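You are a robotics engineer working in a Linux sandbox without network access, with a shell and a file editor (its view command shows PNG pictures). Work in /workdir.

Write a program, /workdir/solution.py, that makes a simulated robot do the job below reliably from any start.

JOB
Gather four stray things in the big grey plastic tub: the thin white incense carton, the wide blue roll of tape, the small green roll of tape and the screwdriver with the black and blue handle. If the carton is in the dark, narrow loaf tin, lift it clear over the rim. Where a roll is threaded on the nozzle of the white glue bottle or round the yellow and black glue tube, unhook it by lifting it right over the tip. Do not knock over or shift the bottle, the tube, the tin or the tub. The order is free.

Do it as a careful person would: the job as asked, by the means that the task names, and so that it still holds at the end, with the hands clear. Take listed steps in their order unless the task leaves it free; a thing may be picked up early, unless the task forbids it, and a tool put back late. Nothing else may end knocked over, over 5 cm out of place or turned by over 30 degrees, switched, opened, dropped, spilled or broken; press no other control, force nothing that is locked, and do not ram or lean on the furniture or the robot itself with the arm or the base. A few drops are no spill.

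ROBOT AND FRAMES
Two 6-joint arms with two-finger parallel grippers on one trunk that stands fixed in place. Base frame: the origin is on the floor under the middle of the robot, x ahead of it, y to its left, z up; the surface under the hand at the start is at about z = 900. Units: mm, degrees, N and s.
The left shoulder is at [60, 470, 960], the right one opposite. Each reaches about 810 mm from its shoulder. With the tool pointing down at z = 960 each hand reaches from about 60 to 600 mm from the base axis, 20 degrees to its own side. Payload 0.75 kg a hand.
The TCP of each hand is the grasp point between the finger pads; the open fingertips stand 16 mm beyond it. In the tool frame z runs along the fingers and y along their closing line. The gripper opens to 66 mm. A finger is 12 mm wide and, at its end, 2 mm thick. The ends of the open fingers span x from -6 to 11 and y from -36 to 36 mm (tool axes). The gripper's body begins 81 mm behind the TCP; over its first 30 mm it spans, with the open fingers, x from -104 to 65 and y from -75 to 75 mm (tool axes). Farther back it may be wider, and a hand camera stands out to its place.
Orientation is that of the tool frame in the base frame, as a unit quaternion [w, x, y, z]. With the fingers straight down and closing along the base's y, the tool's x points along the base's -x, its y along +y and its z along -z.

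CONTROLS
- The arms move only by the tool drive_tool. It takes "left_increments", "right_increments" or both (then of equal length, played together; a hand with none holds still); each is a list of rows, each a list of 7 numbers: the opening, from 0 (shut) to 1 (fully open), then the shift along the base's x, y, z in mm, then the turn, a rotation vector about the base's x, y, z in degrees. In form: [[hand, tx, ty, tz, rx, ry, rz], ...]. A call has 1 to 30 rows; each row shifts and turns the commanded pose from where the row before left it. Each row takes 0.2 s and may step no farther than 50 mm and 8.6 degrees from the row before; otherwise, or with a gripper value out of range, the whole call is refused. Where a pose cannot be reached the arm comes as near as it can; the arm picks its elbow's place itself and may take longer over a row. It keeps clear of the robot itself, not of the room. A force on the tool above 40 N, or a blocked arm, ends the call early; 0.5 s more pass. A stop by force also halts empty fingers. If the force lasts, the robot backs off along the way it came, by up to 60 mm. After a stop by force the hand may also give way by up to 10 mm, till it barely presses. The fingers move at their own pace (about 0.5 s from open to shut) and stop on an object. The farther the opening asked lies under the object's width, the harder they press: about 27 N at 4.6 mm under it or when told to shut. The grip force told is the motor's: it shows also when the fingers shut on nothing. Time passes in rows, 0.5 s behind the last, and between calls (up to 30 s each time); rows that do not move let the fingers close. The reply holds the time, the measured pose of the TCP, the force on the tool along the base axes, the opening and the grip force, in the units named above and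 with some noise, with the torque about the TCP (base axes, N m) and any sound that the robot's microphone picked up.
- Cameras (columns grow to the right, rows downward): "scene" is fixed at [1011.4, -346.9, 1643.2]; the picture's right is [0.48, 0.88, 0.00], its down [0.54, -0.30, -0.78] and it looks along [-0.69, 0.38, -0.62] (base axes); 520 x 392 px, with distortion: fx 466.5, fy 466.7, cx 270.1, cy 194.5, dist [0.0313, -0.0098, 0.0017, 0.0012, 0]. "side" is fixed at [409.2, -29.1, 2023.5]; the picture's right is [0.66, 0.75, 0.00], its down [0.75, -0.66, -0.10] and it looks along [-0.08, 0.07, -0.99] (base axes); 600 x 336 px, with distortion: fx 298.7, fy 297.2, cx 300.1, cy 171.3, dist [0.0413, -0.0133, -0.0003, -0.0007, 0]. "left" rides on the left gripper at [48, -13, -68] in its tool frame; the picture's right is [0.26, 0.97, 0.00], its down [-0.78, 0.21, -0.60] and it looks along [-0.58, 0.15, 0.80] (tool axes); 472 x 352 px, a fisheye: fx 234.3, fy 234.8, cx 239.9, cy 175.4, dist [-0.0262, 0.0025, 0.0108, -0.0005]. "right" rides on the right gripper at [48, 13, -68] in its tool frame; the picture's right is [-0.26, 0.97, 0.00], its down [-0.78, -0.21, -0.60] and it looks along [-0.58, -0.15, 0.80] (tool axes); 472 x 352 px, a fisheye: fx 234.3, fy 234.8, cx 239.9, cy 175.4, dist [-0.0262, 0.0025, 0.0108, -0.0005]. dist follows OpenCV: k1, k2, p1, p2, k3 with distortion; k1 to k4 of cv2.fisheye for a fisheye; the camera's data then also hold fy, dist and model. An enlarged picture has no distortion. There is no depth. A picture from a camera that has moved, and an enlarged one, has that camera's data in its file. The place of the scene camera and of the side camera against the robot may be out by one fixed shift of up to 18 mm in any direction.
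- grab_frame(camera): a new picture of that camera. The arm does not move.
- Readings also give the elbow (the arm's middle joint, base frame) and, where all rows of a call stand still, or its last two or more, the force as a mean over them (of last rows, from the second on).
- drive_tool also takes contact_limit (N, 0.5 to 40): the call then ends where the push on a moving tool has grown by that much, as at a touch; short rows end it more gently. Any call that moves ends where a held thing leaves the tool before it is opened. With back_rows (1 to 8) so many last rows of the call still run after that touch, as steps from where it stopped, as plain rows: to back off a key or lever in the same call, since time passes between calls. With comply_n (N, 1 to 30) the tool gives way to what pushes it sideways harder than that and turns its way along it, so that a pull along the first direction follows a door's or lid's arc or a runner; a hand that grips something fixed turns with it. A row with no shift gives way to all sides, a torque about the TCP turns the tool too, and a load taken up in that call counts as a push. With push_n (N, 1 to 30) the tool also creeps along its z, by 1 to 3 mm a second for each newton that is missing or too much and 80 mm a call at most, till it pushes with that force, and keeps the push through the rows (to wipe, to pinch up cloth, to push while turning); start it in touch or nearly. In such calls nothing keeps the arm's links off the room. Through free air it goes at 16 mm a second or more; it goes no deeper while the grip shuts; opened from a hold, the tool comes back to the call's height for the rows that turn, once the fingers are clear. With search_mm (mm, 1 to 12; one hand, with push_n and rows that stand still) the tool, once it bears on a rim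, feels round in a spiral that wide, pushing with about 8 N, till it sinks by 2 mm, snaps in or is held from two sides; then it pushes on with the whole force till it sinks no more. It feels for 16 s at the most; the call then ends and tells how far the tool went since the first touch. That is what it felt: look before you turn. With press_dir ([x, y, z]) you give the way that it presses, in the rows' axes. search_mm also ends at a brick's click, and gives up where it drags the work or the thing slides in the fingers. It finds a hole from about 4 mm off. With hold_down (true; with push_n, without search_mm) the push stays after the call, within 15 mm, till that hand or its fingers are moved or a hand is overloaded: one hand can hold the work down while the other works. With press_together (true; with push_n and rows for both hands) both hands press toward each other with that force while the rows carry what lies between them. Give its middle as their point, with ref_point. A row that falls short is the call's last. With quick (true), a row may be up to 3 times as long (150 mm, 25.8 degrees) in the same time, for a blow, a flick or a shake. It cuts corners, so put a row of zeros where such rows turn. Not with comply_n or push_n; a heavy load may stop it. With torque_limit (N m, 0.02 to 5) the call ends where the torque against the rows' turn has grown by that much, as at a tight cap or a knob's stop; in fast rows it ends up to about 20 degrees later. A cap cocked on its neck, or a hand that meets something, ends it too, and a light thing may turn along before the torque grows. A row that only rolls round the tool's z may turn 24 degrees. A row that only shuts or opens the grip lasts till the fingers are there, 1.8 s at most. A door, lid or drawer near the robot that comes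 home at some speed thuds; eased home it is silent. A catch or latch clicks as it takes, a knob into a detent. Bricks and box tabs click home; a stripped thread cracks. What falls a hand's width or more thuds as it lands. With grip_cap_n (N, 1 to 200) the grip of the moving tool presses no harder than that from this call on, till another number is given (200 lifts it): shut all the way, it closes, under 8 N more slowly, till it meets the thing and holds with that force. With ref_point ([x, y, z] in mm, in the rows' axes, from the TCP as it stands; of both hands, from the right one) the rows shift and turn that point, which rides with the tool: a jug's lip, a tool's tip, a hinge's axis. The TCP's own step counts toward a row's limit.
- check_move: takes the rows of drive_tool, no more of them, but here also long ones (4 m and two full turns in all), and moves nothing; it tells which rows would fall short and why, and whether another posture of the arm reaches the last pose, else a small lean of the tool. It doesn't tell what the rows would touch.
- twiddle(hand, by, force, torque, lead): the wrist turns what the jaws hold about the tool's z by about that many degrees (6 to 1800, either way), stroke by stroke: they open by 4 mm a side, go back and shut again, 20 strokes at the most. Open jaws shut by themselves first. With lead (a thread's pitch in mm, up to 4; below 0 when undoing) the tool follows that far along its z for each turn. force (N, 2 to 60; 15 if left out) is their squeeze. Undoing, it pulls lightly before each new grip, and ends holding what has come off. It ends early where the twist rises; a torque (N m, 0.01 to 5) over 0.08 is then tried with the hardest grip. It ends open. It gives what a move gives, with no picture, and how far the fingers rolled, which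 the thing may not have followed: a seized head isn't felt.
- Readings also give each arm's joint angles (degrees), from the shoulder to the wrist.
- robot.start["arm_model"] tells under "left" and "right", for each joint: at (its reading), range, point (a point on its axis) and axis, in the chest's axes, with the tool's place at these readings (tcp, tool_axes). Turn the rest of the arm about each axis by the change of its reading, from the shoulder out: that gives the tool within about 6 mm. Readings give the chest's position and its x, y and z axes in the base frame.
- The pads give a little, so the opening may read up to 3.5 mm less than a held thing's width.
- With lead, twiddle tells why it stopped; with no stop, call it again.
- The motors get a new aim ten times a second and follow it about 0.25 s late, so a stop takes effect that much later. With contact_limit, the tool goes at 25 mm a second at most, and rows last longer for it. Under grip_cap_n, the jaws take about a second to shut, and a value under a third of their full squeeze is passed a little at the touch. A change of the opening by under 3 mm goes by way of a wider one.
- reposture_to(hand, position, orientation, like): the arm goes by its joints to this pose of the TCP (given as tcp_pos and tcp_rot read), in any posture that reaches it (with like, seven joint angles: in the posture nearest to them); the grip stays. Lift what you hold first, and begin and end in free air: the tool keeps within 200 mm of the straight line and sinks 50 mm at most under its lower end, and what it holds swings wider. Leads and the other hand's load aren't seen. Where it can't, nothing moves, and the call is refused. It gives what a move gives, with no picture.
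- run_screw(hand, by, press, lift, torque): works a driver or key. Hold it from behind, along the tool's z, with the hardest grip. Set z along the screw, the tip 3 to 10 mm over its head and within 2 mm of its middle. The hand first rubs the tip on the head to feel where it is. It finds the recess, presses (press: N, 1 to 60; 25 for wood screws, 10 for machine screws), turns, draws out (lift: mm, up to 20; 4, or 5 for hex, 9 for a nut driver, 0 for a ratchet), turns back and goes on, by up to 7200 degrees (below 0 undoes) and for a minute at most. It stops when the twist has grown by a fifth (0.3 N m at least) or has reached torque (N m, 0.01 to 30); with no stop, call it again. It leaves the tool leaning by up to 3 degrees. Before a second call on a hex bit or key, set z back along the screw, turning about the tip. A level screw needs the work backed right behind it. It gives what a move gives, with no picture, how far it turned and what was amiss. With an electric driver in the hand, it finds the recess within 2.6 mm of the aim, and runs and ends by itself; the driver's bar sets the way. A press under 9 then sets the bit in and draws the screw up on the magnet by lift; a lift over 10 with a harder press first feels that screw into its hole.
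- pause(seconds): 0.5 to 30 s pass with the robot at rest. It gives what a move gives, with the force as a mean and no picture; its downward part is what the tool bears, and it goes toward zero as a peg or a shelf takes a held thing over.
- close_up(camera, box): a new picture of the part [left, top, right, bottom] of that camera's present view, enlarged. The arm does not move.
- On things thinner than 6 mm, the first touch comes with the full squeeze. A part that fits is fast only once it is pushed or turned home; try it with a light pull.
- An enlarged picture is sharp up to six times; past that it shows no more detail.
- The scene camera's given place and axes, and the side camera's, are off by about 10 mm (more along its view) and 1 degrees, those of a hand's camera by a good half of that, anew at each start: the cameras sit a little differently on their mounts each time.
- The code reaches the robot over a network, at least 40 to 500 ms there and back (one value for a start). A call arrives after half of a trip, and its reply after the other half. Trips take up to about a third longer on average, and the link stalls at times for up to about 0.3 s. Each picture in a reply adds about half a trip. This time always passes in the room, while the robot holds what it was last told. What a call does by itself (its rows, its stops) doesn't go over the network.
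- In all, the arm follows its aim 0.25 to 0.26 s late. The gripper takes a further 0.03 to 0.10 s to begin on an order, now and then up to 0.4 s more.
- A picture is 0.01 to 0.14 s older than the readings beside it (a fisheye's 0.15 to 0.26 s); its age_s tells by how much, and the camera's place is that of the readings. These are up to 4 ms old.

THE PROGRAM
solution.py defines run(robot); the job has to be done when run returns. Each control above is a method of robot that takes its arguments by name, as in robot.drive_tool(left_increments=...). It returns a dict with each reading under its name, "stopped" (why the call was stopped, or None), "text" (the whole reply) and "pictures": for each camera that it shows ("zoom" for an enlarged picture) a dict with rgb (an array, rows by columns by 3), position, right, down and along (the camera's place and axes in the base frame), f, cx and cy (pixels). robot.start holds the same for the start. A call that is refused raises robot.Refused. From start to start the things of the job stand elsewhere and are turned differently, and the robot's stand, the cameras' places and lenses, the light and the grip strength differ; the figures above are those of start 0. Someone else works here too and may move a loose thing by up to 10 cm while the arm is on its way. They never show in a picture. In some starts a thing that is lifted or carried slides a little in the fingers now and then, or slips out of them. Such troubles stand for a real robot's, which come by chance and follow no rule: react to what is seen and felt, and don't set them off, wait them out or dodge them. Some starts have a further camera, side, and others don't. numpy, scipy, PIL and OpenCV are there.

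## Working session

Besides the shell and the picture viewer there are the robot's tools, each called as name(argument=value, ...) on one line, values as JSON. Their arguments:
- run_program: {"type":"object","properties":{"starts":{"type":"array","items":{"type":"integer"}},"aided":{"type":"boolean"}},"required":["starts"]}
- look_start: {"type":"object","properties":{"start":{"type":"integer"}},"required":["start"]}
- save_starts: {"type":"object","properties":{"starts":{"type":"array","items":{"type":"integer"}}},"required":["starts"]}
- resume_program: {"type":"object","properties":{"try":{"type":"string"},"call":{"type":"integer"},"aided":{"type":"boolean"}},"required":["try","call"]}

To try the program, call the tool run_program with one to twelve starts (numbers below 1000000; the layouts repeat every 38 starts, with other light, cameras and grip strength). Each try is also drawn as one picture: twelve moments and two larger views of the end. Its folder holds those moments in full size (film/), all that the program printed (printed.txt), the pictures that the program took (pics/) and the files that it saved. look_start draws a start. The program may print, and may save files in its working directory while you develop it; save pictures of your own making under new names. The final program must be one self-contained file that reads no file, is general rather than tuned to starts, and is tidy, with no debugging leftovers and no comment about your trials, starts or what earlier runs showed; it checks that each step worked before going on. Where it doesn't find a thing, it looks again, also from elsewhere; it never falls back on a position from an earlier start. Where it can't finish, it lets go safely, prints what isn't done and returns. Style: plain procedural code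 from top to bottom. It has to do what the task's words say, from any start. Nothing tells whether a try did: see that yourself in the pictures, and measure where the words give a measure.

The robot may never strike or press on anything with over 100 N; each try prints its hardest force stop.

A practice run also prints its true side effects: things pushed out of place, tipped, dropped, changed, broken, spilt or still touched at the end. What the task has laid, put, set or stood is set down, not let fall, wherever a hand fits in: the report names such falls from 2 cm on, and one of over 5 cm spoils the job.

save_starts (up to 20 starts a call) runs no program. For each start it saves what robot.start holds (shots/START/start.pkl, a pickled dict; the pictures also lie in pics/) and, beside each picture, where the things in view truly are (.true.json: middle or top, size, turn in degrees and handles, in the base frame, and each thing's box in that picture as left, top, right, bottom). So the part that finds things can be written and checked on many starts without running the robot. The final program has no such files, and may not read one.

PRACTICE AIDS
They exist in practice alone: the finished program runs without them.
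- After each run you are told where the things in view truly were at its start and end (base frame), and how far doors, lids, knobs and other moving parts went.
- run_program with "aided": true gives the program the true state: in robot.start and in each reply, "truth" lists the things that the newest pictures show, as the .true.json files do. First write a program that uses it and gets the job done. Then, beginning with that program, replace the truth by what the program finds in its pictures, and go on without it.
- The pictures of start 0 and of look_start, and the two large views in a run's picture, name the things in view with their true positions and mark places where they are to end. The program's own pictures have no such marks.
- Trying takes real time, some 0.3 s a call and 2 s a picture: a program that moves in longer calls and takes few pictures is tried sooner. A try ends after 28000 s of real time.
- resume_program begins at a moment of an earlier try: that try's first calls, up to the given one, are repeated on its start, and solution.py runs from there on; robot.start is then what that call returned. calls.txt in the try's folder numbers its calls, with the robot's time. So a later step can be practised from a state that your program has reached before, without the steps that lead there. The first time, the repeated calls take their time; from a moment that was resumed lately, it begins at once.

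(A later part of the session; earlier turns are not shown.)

run_program(starts=[76,77,78,79,80,81,82,83,84,85], aided=false)

```text
start 76: the program ran to its end; ended at 451 s after 211 calls; force stops 0; side effects: none; picture: runs/023_start76/film.png
truly, at the start (base frame, mm): incense box middle [349.0, 139.0, 911.0], turned -87.0 degrees; scrap tub middle [380.0, -100.0, 945.0], turned -90.0 degrees; insulating tape middle [454.0, -334.0, 1030.0], turned -115.0 degrees; masking tape middle [340.0, -357.0, 912.0], turned -90.0 degrees; bit screwdriver middle [572.0, 353.0, 914.0], turned 108.0 degrees; contact glue tube middle [330.0, -340.0, 975.0], turned -90.0 degrees; glue bottle middle [454.0, -334.0, 987.0], turned -115.0 degrees; loaf tin middle [365.0, 140.0, 935.0], turned 3.0 degrees; 13 amp fuse middle [527.0, -212.0, 903.0], turned -10.0 degrees; small heating element middle [655.0, 515.0, 934.0], turned 80.0 degrees
truly, at the end (base frame, mm): incense box middle [333.0, -68.0, 911.0], turned -30.0 degrees; scrap tub middle [380.0, -100.0, 945.0], turned -90.0 degrees; insulating tape middle [440.0, -22.0, 913.0], turned -96.0 degrees; masking tape middle [363.0, -173.0, 916.0], turned 29.0 degrees; bit screwdriver middle [434.0, -116.0, 918.0], turned 30.0 degrees; contact glue tube middle [330.0, -340.0, 975.0], turned -90.0 degrees; glue bottle middle [454.0, -334.0, 987.0], turned -115.0 degrees; loaf tin middle [365.0, 140.0, 935.0], turned 3.0 degrees; flat bit middle [547.0, -453.0, 903.0], turned -50.0 degrees; support batten middle [555.0, -680.0, 922.0], turned -90.0 degrees; small heating element middle [655.0, 515.0, 934.0], turned 80.0 degrees; 13 amp fuse middle [527.0, -212.0, 903.0], turned -10.0 degrees
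truly, parts that move: direction switch slides from -4 (shut) to 4 (open) mm: -0 at the start, -0 to -0 on the way, -0 at the end; driver trigger slides from 0 (shut) to 8 (open) mm: -0 at the start, -0 to -0 on the way, -0 at the end; driver chuck turns from 0 (shut) to 360 (open) degrees: -0 at the start, -0 to -0 on the way, -0 at the end; meter dial turns from 0 (shut) to 165 (open) degrees: 0 at the start, 0 to 0 on the way, 0 at the end; top tool drawer slides from 0 (shut) to 420 (open) mm: 0 at the start, 0 to 0 on the way, 0 at the end
blue roll: set down in the tub
screwdriver: set down in the tub
carton: set down in the tub
green roll: set down in the tub
All four things are in the tub.

start 77: the program ran to its end; ended at 452 s after 273 calls; force stops 0; side effects: none; picture: runs/023_start77/film.png
truly, at the start (base frame, mm): incense box middle [349.0, 195.0, 911.0], turned -90.0 degrees; scrap tub middle [380.0, -50.0, 945.0], turned -90.0 degrees; insulating tape middle [457.0, -336.0, 1030.0], turned 106.0 degrees; masking tape middle [340.0, -307.0, 912.0], turned -90.0 degrees; bit screwdriver middle [572.0, 403.0, 914.0], turned 108.0 degrees; contact glue tube middle [330.0, -290.0, 975.0], turned -90.0 degrees; glue bottle middle [457.0, -336.0, 987.0], turned 105.0 degrees; loaf tin middle [365.0, 195.0, 935.0], turned 0.0 degrees; 13 amp fuse middle [527.0, -162.0, 903.0], turned -10.0 degrees; small heating element middle [655.0, 565.0, 934.0], turned 80.0 degrees
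truly, at the end (base frame, mm): incense box middle [410.0, -8.0, 911.0], turned -138.0 degrees; scrap tub middle [380.0, -50.0, 945.0], turned -90.0 degrees; insulating tape middle [443.0, 37.0, 913.0], turned 136.0 degrees; masking tape middle [391.0, -114.0, 916.0], turned -176.0 degrees; bit screwdriver middle [322.0, -63.0, 919.0], turned -18.0 degrees; contact glue tube middle [330.0, -290.0, 975.0], turned -90.0 degrees; glue bottle middle [457.0, -336.0, 987.0], turned 105.0 degrees; loaf tin middle [365.0, 195.0, 935.0], turned 0.0 degrees; support batten middle [555.0, -630.0, 922.0], turned -90.0 degrees; cross bit middle [295.0, -146.0, 916.0], turned -18.0 degrees; small heating element middle [655.0, 565.0, 934.0], turned 80.0 degrees
truly, parts that move: driver trigger slides from 0 (shut) to 8 (open) mm: -0 at the start, -0 to -0 on the way, -0 at the end; direction switch slides from -4 (shut) to 4 (open) mm: -0 at the start, -0 to -0 on the way, -0 at the end; driver chuck turns from 0 (shut) to 360 (open) degrees: -0 at the start, -0 to -0 on the way, -0 at the end; meter dial turns from 0 (shut) to 165 (open) degrees: 0 at the start, 0 to 0 on the way, 0 at the end; top tool drawer slides from 0 (shut) to 420 (open) mm: 0 at the start, 0 to 0 on the way, 0 at the end; battery release button turns from 0 (shut) to 14 (open) degrees: -0 at the start, -0 to -0 on the way, -0 at the end; second tool drawer slides from 0 (shut) to 420 (open) mm: 0 at the start, 0 to 0 on the way, 0 at the end
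blue roll: it is not where it was
blue roll: set down in the tub
screwdriver: set down in the tub
carton: set down in the tub
green roll: set down in the tub
All four things are in the tub.

start 78: the program ran to its end; ended at 443 s after 257 calls; force stops 0; side effects: none; picture: runs/023_start78/film.png
truly, at the start (base frame, mm): incense box middle [377.0, 260.0, 911.0], turned 95.0 degrees; scrap tub middle [380.0, 0.0, 945.0], turned -90.0 degrees; insulating tape middle [455.0, -236.0, 1030.0], turned 122.0 degrees; masking tape middle [340.0, -257.0, 912.0], turned -90.0 degrees; bit screwdriver middle [572.0, 453.0, 914.0], turned 108.0 degrees; contact glue tube middle [330.0, -240.0, 975.0], turned -90.0 degrees; glue bottle middle [455.0, -236.0, 987.0], turned 121.0 degrees; loaf tin middle [361.0, 259.0, 935.0], turned -175.0 degrees; support batten middle [555.0, -580.0, 922.0], turned -90.0 degrees; red lead plug middle [623.0, 208.0, 943.0], turned -90.0 degrees; black test lead middle [607.0, 102.0, 905.0]
truly, at the end (base frame, mm): incense box middle [362.0, -51.0, 911.0], turned 55.0 degrees; scrap tub middle [380.0, 0.0, 945.0], turned -90.0 degrees; insulating tape middle [312.0, -81.0, 913.0], turned -54.0 degrees; masking tape middle [336.0, 69.0, 916.0], turned -73.0 degrees; bit screwdriver middle [435.0, -45.0, 919.0], turned 30.0 degrees; contact glue tube middle [330.0, -240.0, 975.0], turned -90.0 degrees; glue bottle middle [455.0, -236.0, 987.0], turned 121.0 degrees; loaf tin middle [361.0, 259.0, 935.0], turned -175.0 degrees; support batten middle [555.0, -580.0, 922.0], turned -90.0 degrees; impact driver middle [740.0, 434.0, 1039.0], turned -67.0 degrees
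truly, parts that move: driver trigger slides from 0 (shut) to 8 (open) mm: -0 at the start, -0 to -0 on the way, -0 at the end; driver chuck turns from 0 (shut) to 360 (open) degrees: -0 at the start, -0 to -0 on the way, -0 at the end; direction switch slides from -4 (shut) to 4 (open) mm: -0 at the start, -0 to -0 on the way, -0 at the end; meter dial turns from 0 (shut) to 165 (open) degrees: 0 at the start, 0 to 0 on the way, 0 at the end; top tool drawer slides from 0 (shut) to 420 (open) mm: 0 at the start, 0 to 0 on the way, 0 at the end; battery release button turns from 0 (shut) to 14 (open) degrees: -0 at the start, -0 to -0 on the way, -0 at the end; spare battery release button turns from 0 (shut) to 14 (open) degrees: -0 at the start, -0 to -0 on the way, -0 at the end
blue roll: set down in the tub
screwdriver: set down in the tub
carton: it slipped out of the fingers
green roll: set down in the tub
All four things are in the tub.

start 79: the program ran to its end; ended at 397 s after 213 calls; force stops 0; side effects: none; picture: runs/023_start79/film.png
truly, at the start (base frame, mm): incense box middle [349.0, 195.0, 911.0], turned -90.0 degrees; scrap tub middle [380.0, -50.0, 945.0], turned -90.0 degrees; insulating tape middle [459.0, -341.0, 1030.0], turned -124.0 degrees; masking tape middle [340.0, -307.0, 912.0], turned -90.0 degrees; bit screwdriver middle [572.0, 403.0, 914.0], turned 108.0 degrees; contact glue tube middle [330.0, -290.0, 975.0], turned -90.0 degrees; glue bottle middle [459.0, -341.0, 987.0], turned -124.0 degrees; loaf tin middle [365.0, 195.0, 935.0], turned 0.0 degrees; 13 amp fuse middle [527.0, -162.0, 903.0], turned -10.0 degrees; small heating element middle [655.0, 565.0, 934.0], turned 80.0 degrees
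truly, at the end (base frame, mm): incense box middle [372.0, -28.0, 911.0], turned -114.0 degrees; scrap tub middle [380.0, -50.0, 945.0], turned -90.0 degrees; insulating tape middle [454.0, -130.0, 913.0], turned -176.0 degrees; masking tape middle [338.0, -115.0, 916.0], turned 8.0 degrees; bit screwdriver middle [359.0, 35.0, 918.0], turned -102.0 degrees; contact glue tube middle [333.0, -291.0, 975.0], turned -91.0 degrees; glue bottle middle [459.0, -341.0, 987.0], turned -124.0 degrees; loaf tin middle [365.0, 195.0, 935.0], turned 0.0 degrees; flat bit middle [547.0, -403.0, 903.0], turned -50.0 degrees; support batten middle [555.0, -630.0, 922.0], turned -90.0 degrees; small heating element middle [655.0, 565.0, 934.0], turned 80.0 degrees
truly, parts that move: direction switch slides from -4 (shut) to 4 (open) mm: -0 at the start, -0 to -0 on the way, -0 at the end; driver trigger slides from 0 (shut) to 8 (open) mm: -0 at the start, -0 to -0 on the way, -0 at the end; driver chuck turns from 0 (shut) to 360 (open) degrees: -0 at the start, -0 to -0 on the way, -0 at the end; meter dial turns from 0 (shut) to 165 (open) degrees: 0 at the start, 0 to 0 on the way, 0 at the end; top tool drawer slides from 0 (shut) to 420 (open) mm: 0 at the start, 0 to 0 on the way, 0 at the end; battery release button turns from 0 (shut) to 14 (open) degrees: -0 at the start, -0 to -0 on the way, -0 at the end
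blue roll: set down in the tub
screwdriver: set down in the tub
carton: set down in the tub
green roll: set down in the tub
All four things are in the tub.

start 80: the program ran to its end; ended at 360 s after 209 calls; force stops 0; side effects: none; picture: runs/023_start80/film.png
truly, at the start (base frame, mm): incense box middle [349.0, 145.0, 911.0], turned -90.0 degrees; scrap tub middle [380.0, -100.0, 945.0], turned -90.0 degrees; insulating tape middle [437.0, -318.0, 1030.0], turned 80.0 degrees; masking tape middle [340.0, -357.0, 912.0], turned -90.0 degrees; bit screwdriver middle [572.0, 353.0, 914.0], turned 108.0 degrees; contact glue tube middle [330.0, -340.0, 975.0], turned -90.0 degrees; glue bottle middle [437.0, -318.0, 987.0], turned 79.0 degrees; loaf tin middle [365.0, 145.0, 935.0], turned 0.0 degrees; 13 amp fuse middle [527.0, -212.0, 903.0], turned -10.0 degrees; small heating element middle [655.0, 515.0, 934.0], turned 80.0 degrees
truly, at the end (base frame, mm): incense box middle [327.0, -77.0, 911.0], turned 150.0 degrees; scrap tub middle [380.0, -100.0, 945.0], turned -90.0 degrees; insulating tape middle [435.0, -14.0, 913.0], turned 115.0 degrees; masking tape middle [364.0, -171.0, 916.0], turned 13.0 degrees; bit screwdriver middle [437.0, -117.0, 919.0], turned 30.0 degrees; contact glue tube middle [330.0, -340.0, 975.0], turned -90.0 degrees; glue bottle middle [437.0, -318.0, 987.0], turned 79.0 degrees; loaf tin middle [365.0, 145.0, 935.0], turned 0.0 degrees; support batten middle [555.0, -680.0, 922.0], turned -90.0 degrees; small heating element middle [655.0, 515.0, 934.0], turned 80.0 degrees; 13 amp fuse middle [527.0, -212.0, 903.0], turned -10.0 degrees
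truly, parts that move: direction switch slides from -4 (shut) to 4 (open) mm: -0 at the start, -0 to -0 on the way, -0 at the end; driver trigger slides from 0 (shut) to 8 (open) mm: -0 at the start, -0 to -0 on the way, -0 at the end; driver chuck turns from 0 (shut) to 360 (open) degrees: -0 at the start, -0 to -0 on the way, -0 at the end; meter dial turns from 0 (shut) to 165 (open) degrees: 0 at the start, 0 to 0 on the way, 0 at the end; top tool drawer slides from 0 (shut) to 420 (open) mm: 0 at the start, 0 to 0 on the way, 0 at the end; battery release button turns from 0 (shut) to 14 (open) degrees: -0 at the start, -0 to -0 on the way, -0 at the end
blue roll: set down in the tub
screwdriver: set down in the tub
carton: set down in the tub
green roll: set down in the tub
All four things are in the tub.

start 81: the program ran to its end; ended at 379 s after 209 calls; force stops 0; side effects: none; picture: runs/023_start81/film.png
truly, at the start (base frame, mm): incense box middle [399.0, 245.0, 911.0], turned -90.0 degrees; scrap tub middle [430.0, 0.0, 945.0], turned -90.0 degrees; insulating tape middle [495.0, -307.0, 1030.0], turned 85.0 degrees; masking tape middle [390.0, -257.0, 912.0], turned -90.0 degrees; bit screwdriver middle [622.0, 453.0, 914.0], turned 108.0 degrees; contact glue tube middle [380.0, -240.0, 975.0], turned -90.0 degrees; glue bottle middle [495.0, -307.0, 987.0], turned 85.0 degrees; loaf tin middle [415.0, 245.0, 935.0], turned 0.0 degrees; support batten middle [605.0, -580.0, 922.0], turned -90.0 degrees
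truly, at the end (base frame, mm): incense box middle [459.0, 42.0, 911.0], turned -138.0 degrees; scrap tub middle [430.0, 0.0, 945.0], turned -90.0 degrees; insulating tape middle [501.0, 80.0, 913.0], turned 96.0 degrees; masking tape middle [442.0, -64.0, 916.0], turned 139.0 degrees; bit screwdriver middle [365.0, -11.0, 918.0], turned -7.0 degrees; contact glue tube middle [380.0, -240.0, 975.0], turned -90.0 degrees; glue bottle middle [495.0, -307.0, 987.0], turned 85.0 degrees; loaf tin middle [415.0, 245.0, 935.0], turned 0.0 degrees; support batten middle [605.0, -580.0, 922.0], turned -90.0 degrees
truly, parts that move: driver trigger slides from 0 (shut) to 8 (open) mm: -0 at the start, -0 to -0 on the way, -0 at the end; direction switch slides from -4 (shut) to 4 (open) mm: -0 at the start, -0 to -0 on the way, -0 at the end; driver chuck turns from 0 (shut) to 360 (open) degrees: -0 at the start, -0 to -0 on the way, -0 at the end; meter dial turns from 0 (shut) to 165 (open) degrees: 0 at the start, 0 to 0 on the way, 0 at the end; spare battery release button turns from 0 (shut) to 14 (open) degrees: -0 at the start, -0 to -0 on the way, -0 at the end; top tool drawer slides from 0 (shut) to 420 (open) mm: 0 at the start, 0 to 0 on the way, 0 at the end
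blue roll: set down in the tub
screwdriver: set down in the tub
carton: set down in the tub
green roll: set down in the tub
All four things are in the tub.

start 82: the program ran to its end; ended at 383 s after 208 calls; force stops 0; side effects: none; picture: runs/023_start82/film.png
truly, at the start (base frame, mm): incense box middle [352.0, 231.0, 911.0], turned -91.0 degrees; scrap tub middle [380.0, 0.0, 945.0], turned -90.0 degrees; insulating tape middle [451.0, -303.0, 1030.0], turned 75.0 degrees; masking tape middle [340.0, -257.0, 912.0], turned -90.0 degrees; bit screwdriver middle [572.0, 453.0, 914.0], turned 108.0 degrees; contact glue tube middle [330.0, -240.0, 975.0], turned -90.0 degrees; glue bottle middle [451.0, -303.0, 987.0], turned 75.0 degrees; loaf tin middle [368.0, 231.0, 935.0], turned -1.0 degrees; support batten middle [555.0, -580.0, 922.0], turned -90.0 degrees; cross bit middle [655.0, 481.0, 912.0], turned 108.0 degrees; small heating element middle [655.0, 615.0, 934.0], turned 80.0 degrees; impact driver middle [740.0, 434.0, 1039.0], turned -67.0 degrees
truly, at the end (base frame, mm): incense box middle [328.0, 36.0, 911.0], turned 162.0 degrees; scrap tub middle [380.0, 0.0, 945.0], turned -90.0 degrees; insulating tape middle [353.0, -89.0, 913.0], turned -56.0 degrees; masking tape middle [426.0, 67.0, 916.0], turned -118.0 degrees; bit screwdriver middle [408.0, -49.0, 918.0], turned 53.0 degrees; contact glue tube middle [330.0, -240.0, 975.0], turned -90.0 degrees; glue bottle middle [451.0, -303.0, 987.0], turned 75.0 degrees; loaf tin middle [368.0, 231.0, 935.0], turned -1.0 degrees; support batten middle [555.0, -580.0, 922.0], turned -90.0 degrees
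truly, parts that move: driver trigger slides from 0 (shut) to 8 (open) mm: -0 at the start, -0 to -0 on the way, -0 at the end; driver chuck turns from 0 (shut) to 360 (open) degrees: -0 at the start, -0 to -0 on the way, -0 at the end; direction switch slides from -4 (shut) to 4 (open) mm: -0 at the start, -0 to -0 on the way, -0 at the end; meter dial turns from 0 (shut) to 165 (open) degrees: 0 at the start, 0 to 0 on the way, 0 at the end; spare battery release button turns from 0 (shut) to 14 (open) degrees: -0 at the start, -0 to -0 on the way, -0 at the end; top tool drawer slides from 0 (shut) to 420 (open) mm: 0 at the start, 0 to 0 on the way, 0 at the end; second tool drawer slides from 0 (shut) to 420 (open) mm: 0 at the start, 0 to 0 on the way, 0 at the end
blue roll: set down in the tub
screwdriver: set down in the tub
carton: set down in the tub
green roll: set down in the tub
All four things are in the tub.

start 83: the program ran to its end; ended at 363 s after 214 calls; force stops 0; side effects: none; picture: runs/023_start83/film.png
truly, at the start (base frame, mm): incense box middle [449.0, 245.0, 911.0], turned -90.0 degrees; scrap tub middle [480.0, 0.0, 945.0], turned -90.0 degrees; insulating tape middle [548.0, -206.0, 1030.0], turned -119.0 degrees; masking tape middle [440.0, -257.0, 912.0], turned -90.0 degrees; bit screwdriver middle [672.0, 453.0, 914.0], turned 108.0 degrees; contact glue tube middle [430.0, -240.0, 975.0], turned -90.0 degrees; glue bottle middle [548.0, -206.0, 987.0], turned -119.0 degrees; loaf tin middle [465.0, 245.0, 935.0], turned 0.0 degrees; support batten middle [655.0, -580.0, 922.0], turned -90.0 degrees; flat bit middle [647.0, -353.0, 903.0], turned -50.0 degrees
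truly, at the end (base frame, mm): incense box middle [408.0, 44.0, 911.0], turned 175.0 degrees; scrap tub middle [480.0, 0.0, 945.0], turned -90.0 degrees; insulating tape middle [487.0, -63.0, 913.0], turned -171.0 degrees; masking tape middle [515.0, 68.0, 916.0], turned -144.0 degrees; bit screwdriver middle [436.0, -40.0, 918.0], turned -18.0 degrees; contact glue tube middle [430.0, -240.0, 975.0], turned -90.0 degrees; glue bottle middle [548.0, -206.0, 987.0], turned -119.0 degrees; loaf tin middle [465.0, 245.0, 935.0], turned 0.0 degrees; support batten middle [655.0, -580.0, 922.0], turned -90.0 degrees
truly, parts that move: direction switch slides from -4 (shut) to 4 (open) mm: -0 at the start, -0 to -0 on the way, -0 at the end; driver trigger slides from 0 (shut) to 8 (open) mm: -0 at the start, -0 to -0 on the way, -0 at the end; meter dial turns from 0 (shut) to 165 (open) degrees: 0 at the start, 0 to 0 on the way, 0 at the end; top tool drawer slides from 0 (shut) to 420 (open) mm: 0 at the start, 0 to 0 on the way, 0 at the end; driver chuck turns from 0 (shut) to 360 (open) degrees: -0 at the start, -0 to -0 on the way, -0 at the end
blue roll: set down in the tub
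screwdriver: set down in the tub
carton: set down in the tub
green roll: set down in the tub
All four things are in the tub.

start 84: the program ran to its end; ended at 486 s after 273 calls; force stops 0; side effects: none; picture: runs/023_start84/film.png
truly, at the start (base frame, mm): incense box middle [349.0, 195.0, 911.0], turned -90.0 degrees; scrap tub middle [380.0, -50.0, 945.0], turned -90.0 degrees; insulating tape middle [460.0, -316.0, 1030.0], turned -90.0 degrees; masking tape middle [340.0, -307.0, 912.0], turned -90.0 degrees; bit screwdriver middle [572.0, 403.0, 914.0], turned 108.0 degrees; contact glue tube middle [330.0, -290.0, 975.0], turned -90.0 degrees; glue bottle middle [460.0, -316.0, 987.0], turned -90.0 degrees; loaf tin middle [365.0, 195.0, 935.0], turned 0.0 degrees; flat bit middle [547.0, -403.0, 903.0], turned -50.0 degrees; support batten middle [555.0, -630.0, 922.0], turned -90.0 degrees; small heating element middle [655.0, 565.0, 934.0], turned 80.0 degrees
truly, at the end (base frame, mm): incense box middle [374.0, -6.0, 911.0], turned -150.0 degrees; scrap tub middle [380.0, -50.0, 945.0], turned -90.0 degrees; insulating tape middle [312.0, -13.0, 913.0], turned 83.0 degrees; masking tape middle [346.0, -122.0, 916.0], turned 2.0 degrees; bit screwdriver middle [447.0, -60.0, 918.0], turned 16.0 degrees; contact glue tube middle [330.0, -290.0, 975.0], turned -90.0 degrees; glue bottle middle [460.0, -316.0, 987.0], turned -90.0 degrees; loaf tin middle [365.0, 195.0, 935.0], turned 0.0 degrees; flat bit middle [547.0, -403.0, 903.0], turned -50.0 degrees; support batten middle [555.0, -630.0, 922.0], turned -90.0 degrees; small heating element middle [655.0, 565.0, 934.0], turned 80.0 degrees
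truly, parts that move: driver trigger slides from 0 (shut) to 8 (open) mm: -0 at the start, -0 to -0 on the way, -0 at the end; driver chuck turns from 0 (shut) to 360 (open) degrees: -0 at the start, -0 to -0 on the way, -0 at the end; direction switch slides from -4 (shut) to 4 (open) mm: -0 at the start, -0 to -0 on the way, -0 at the end; meter dial turns from 0 (shut) to 165 (open) degrees: 0 at the start, 0 to 0 on the way, 0 at the end; top tool drawer slides from 0 (shut) to 420 (open) mm: 0 at the start, 0 to 0 on the way, 0 at the end; second tool drawer slides from 0 (shut) to 420 (open) mm: 0 at the start, 0 to 0 on the way, 0 at the end
blue roll: set down in the tub
screwdriver: set down in the tub
carton: it is not where it was
carton: set down in the tub
green roll: set down in the tub
All four things are in the tub.

start 85: the program ran to its end; ended at 448 s after 213 calls; force stops 0; side effects: none; picture: runs/023_start85/film.png
truly, at the start (base frame, mm): incense box middle [449.0, 195.0, 911.0], turned -90.0 degrees; scrap tub middle [480.0, -50.0, 945.0], turned -90.0 degrees; insulating tape middle [542.0, -278.0, 1030.0], turned 92.0 degrees; masking tape middle [440.0, -307.0, 912.0], turned -90.0 degrees; bit screwdriver middle [672.0, 403.0, 914.0], turned 108.0 degrees; contact glue tube middle [430.0, -290.0, 975.0], turned -90.0 degrees; glue bottle middle [542.0, -278.0, 987.0], turned 91.0 degrees; loaf tin middle [465.0, 195.0, 935.0], turned 0.0 degrees
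truly, at the end (base frame, mm): incense box middle [463.0, -13.0, 911.0], turned -150.0 degrees; scrap tub middle [478.0, -51.0, 945.0], turned -90.0 degrees; insulating tape middle [499.0, 44.0, 913.0], turned 132.0 degrees; masking tape middle [427.0, -115.0, 916.0], turned -39.0 degrees; bit screwdriver middle [536.0, -76.0, 919.0], turned 17.0 degrees; contact glue tube middle [430.0, -290.0, 975.0], turned -90.0 degrees; glue bottle middle [542.0, -278.0, 987.0], turned 91.0 degrees; loaf tin middle [465.0, 195.0, 935.0], turned 0.0 degrees
truly, parts that move: direction switch slides from -4 (shut) to 4 (open) mm: -0 at the start, -0 to -0 on the way, -0 at the end; driver trigger slides from 0 (shut) to 8 (open) mm: -0 at the start, -0 to -0 on the way, -0 at the end; driver chuck turns from 0 (shut) to 360 (open) degrees: -0 at the start, -0 to -0 on the way, -0 at the end; meter dial turns from 0 (shut) to 165 (open) degrees: 0 at the start, 0 to 0 on the way, 0 at the end; top tool drawer slides from 0 (shut) to 420 (open) mm: 0 at the start, 0 to 0 on the way, 0 at the end; second tool drawer slides from 0 (shut) to 420 (open) mm: 0 at the start, 0 to 0 on the way, 0 at the end; battery release button turns from 0 (shut) to 14 (open) degrees: -0 at the start, -0 to -0 on the way, -0 at the end
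blue roll: set down in the tub
screwdriver: set down in the tub
carton: set down in the tub
green roll: set down in the tub
All four things are in the tub.
```

```bash
cd /workdir && ls runs/023_start79 runs/023_start79/film | head -40; sed -n 1,400p runs/023_start79/calls.txt | sed -n 50,85p | cut -c1-200
```

```text
runs/023_start79:
calls.txt
film
film.png
pics
printed.txt
solution.py

runs/023_start79/film:
00_0s.png
01_18s.png
02_38s.png
03_58s.png
04_106s.png
05_139s.png
06_169s.png
07_204s.png
08_249s.png
09_294s.png
10_346s.png
11_397s.png
50 58.8 s grab_frame
51 63.0 s drive_tool
52 94.0 s reposture_to
53 97.6 s drive_tool
54 97.8 s grab_frame
55 100.2 s drive_tool
56 100.4 s grab_frame
57 102.5 s drive_tool
58 103.8 s drive_tool
59 105.1 s drive_tool
60 106.4 s drive_tool
61 108.5 s drive_tool
62 109.8 s drive_tool
63 110.0 s grab_frame
64 117.0 s drive_tool
65 121.8 s drive_tool
66 122.0 s grab_frame
67 130.6 s drive_tool
68 130.8 s grab_frame
69 132.2 s drive_tool
70 134.1 s drive_tool
71 135.6 s drive_tool
72 137.1 s drive_tool
73 138.7 s drive_tool
74 140.8 s drive_tool
75 142.9 s drive_tool
76 144.2 s drive_tool
77 147.1 s drive_tool
78 147.3 s grab_frame
79 149.5 s drive_tool
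80 155.3 s drive_tool
81 168.9 s reposture_to
82 171.4 s drive_tool
83 171.6 s grab_frame
84 174.5 s drive_tool
85 174.7 s grab_frame
```

View /workdir/runs/023_start78/film.png

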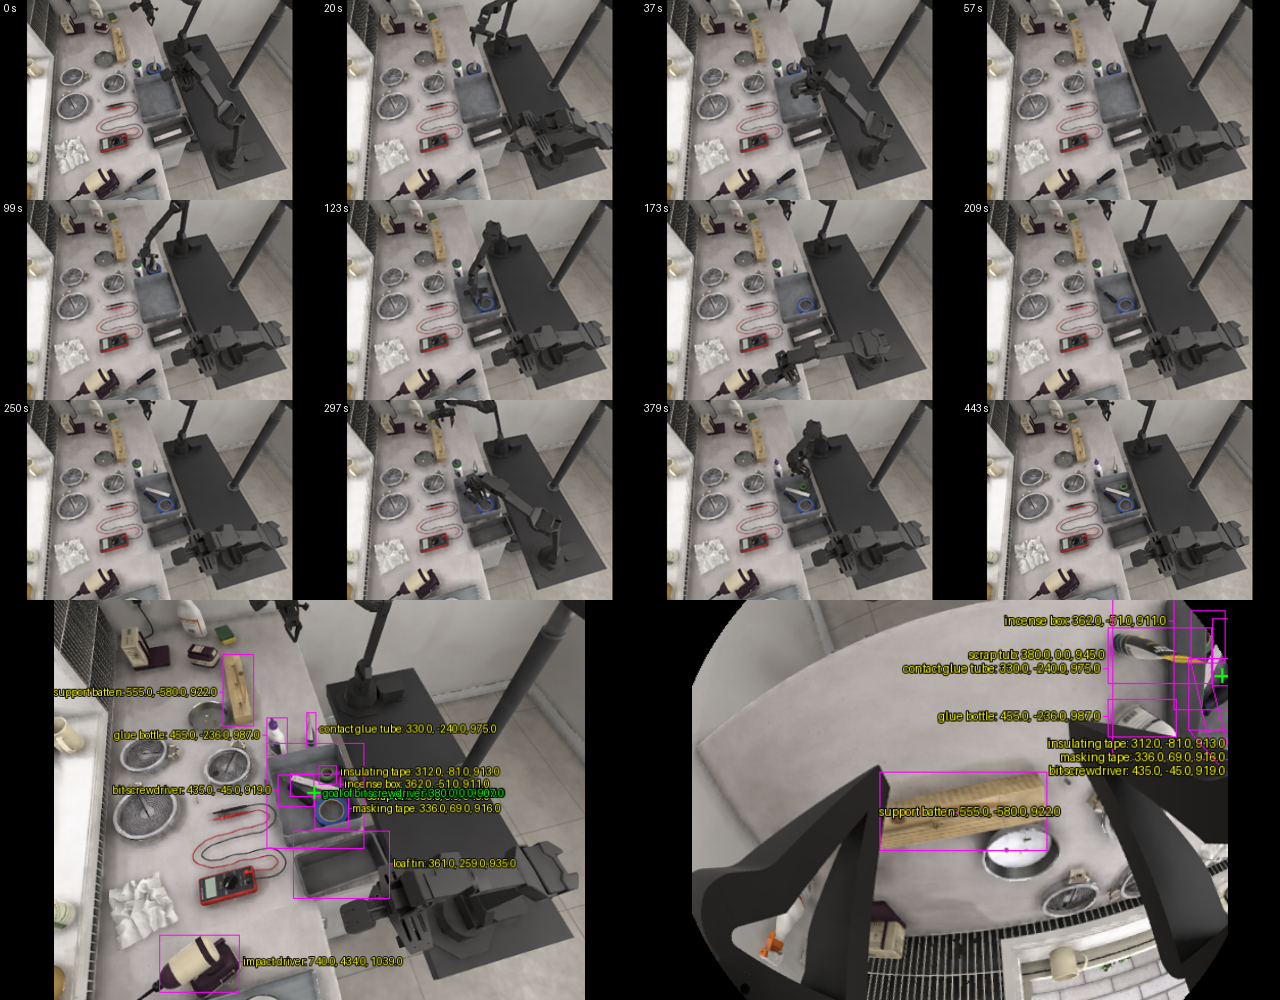

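```bash
cd /workdir && cat runs/023_start78/printed.txt; sed -n 108,145p runs/023_start78/calls.txt | cut -c1-160; ls runs/023_start78/pics | tail -5
```

```text
blue roll: set down in the tub
screwdriver: set down in the tub
carton: it slipped out of the fingers
green roll: set down in the tub
All four things are in the tub.
108 213.9 s drive_tool
109 214.0 s grab_frame
110 216.1 s drive_tool
111 217.3 s drive_tool
112 218.3 s drive_tool
113 219.5 s drive_tool
114 221.3 s drive_tool
115 222.6 s drive_tool
116 222.7 s grab_frame
117 229.4 s drive_tool
118 229.5 s grab_frame
119 233.8 s drive_tool
120 233.9 s grab_frame
121 235.2 s drive_tool
122 236.6 s drive_tool
123 238.0 s drive_tool
124 239.4 s drive_tool
125 240.6 s drive_tool
126 242.3 s drive_tool
127 245.1 s drive_tool
128 249.8 s drive_tool
129 250.7 s reposture_to
130 251.5 s reposture_to
131 255.8 s drive_tool
132 255.8 s grab_frame
133 256.0 s grab_frame
134 259.7 s drive_tool
135 259.8 s grab_frame
136 259.9 s grab_frame
137 262.1 s drive_tool
138 262.4 s grab_frame
139 262.6 s grab_frame
140 265.4 s drive_tool
141 265.5 s grab_frame
142 265.7 s grab_frame
143 267.9 s drive_tool
144 268.0 s grab_frame
145 268.2 s grab_frame
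286_right.png
288_left.json
288_left.png
289_right.json
289_right.png
```

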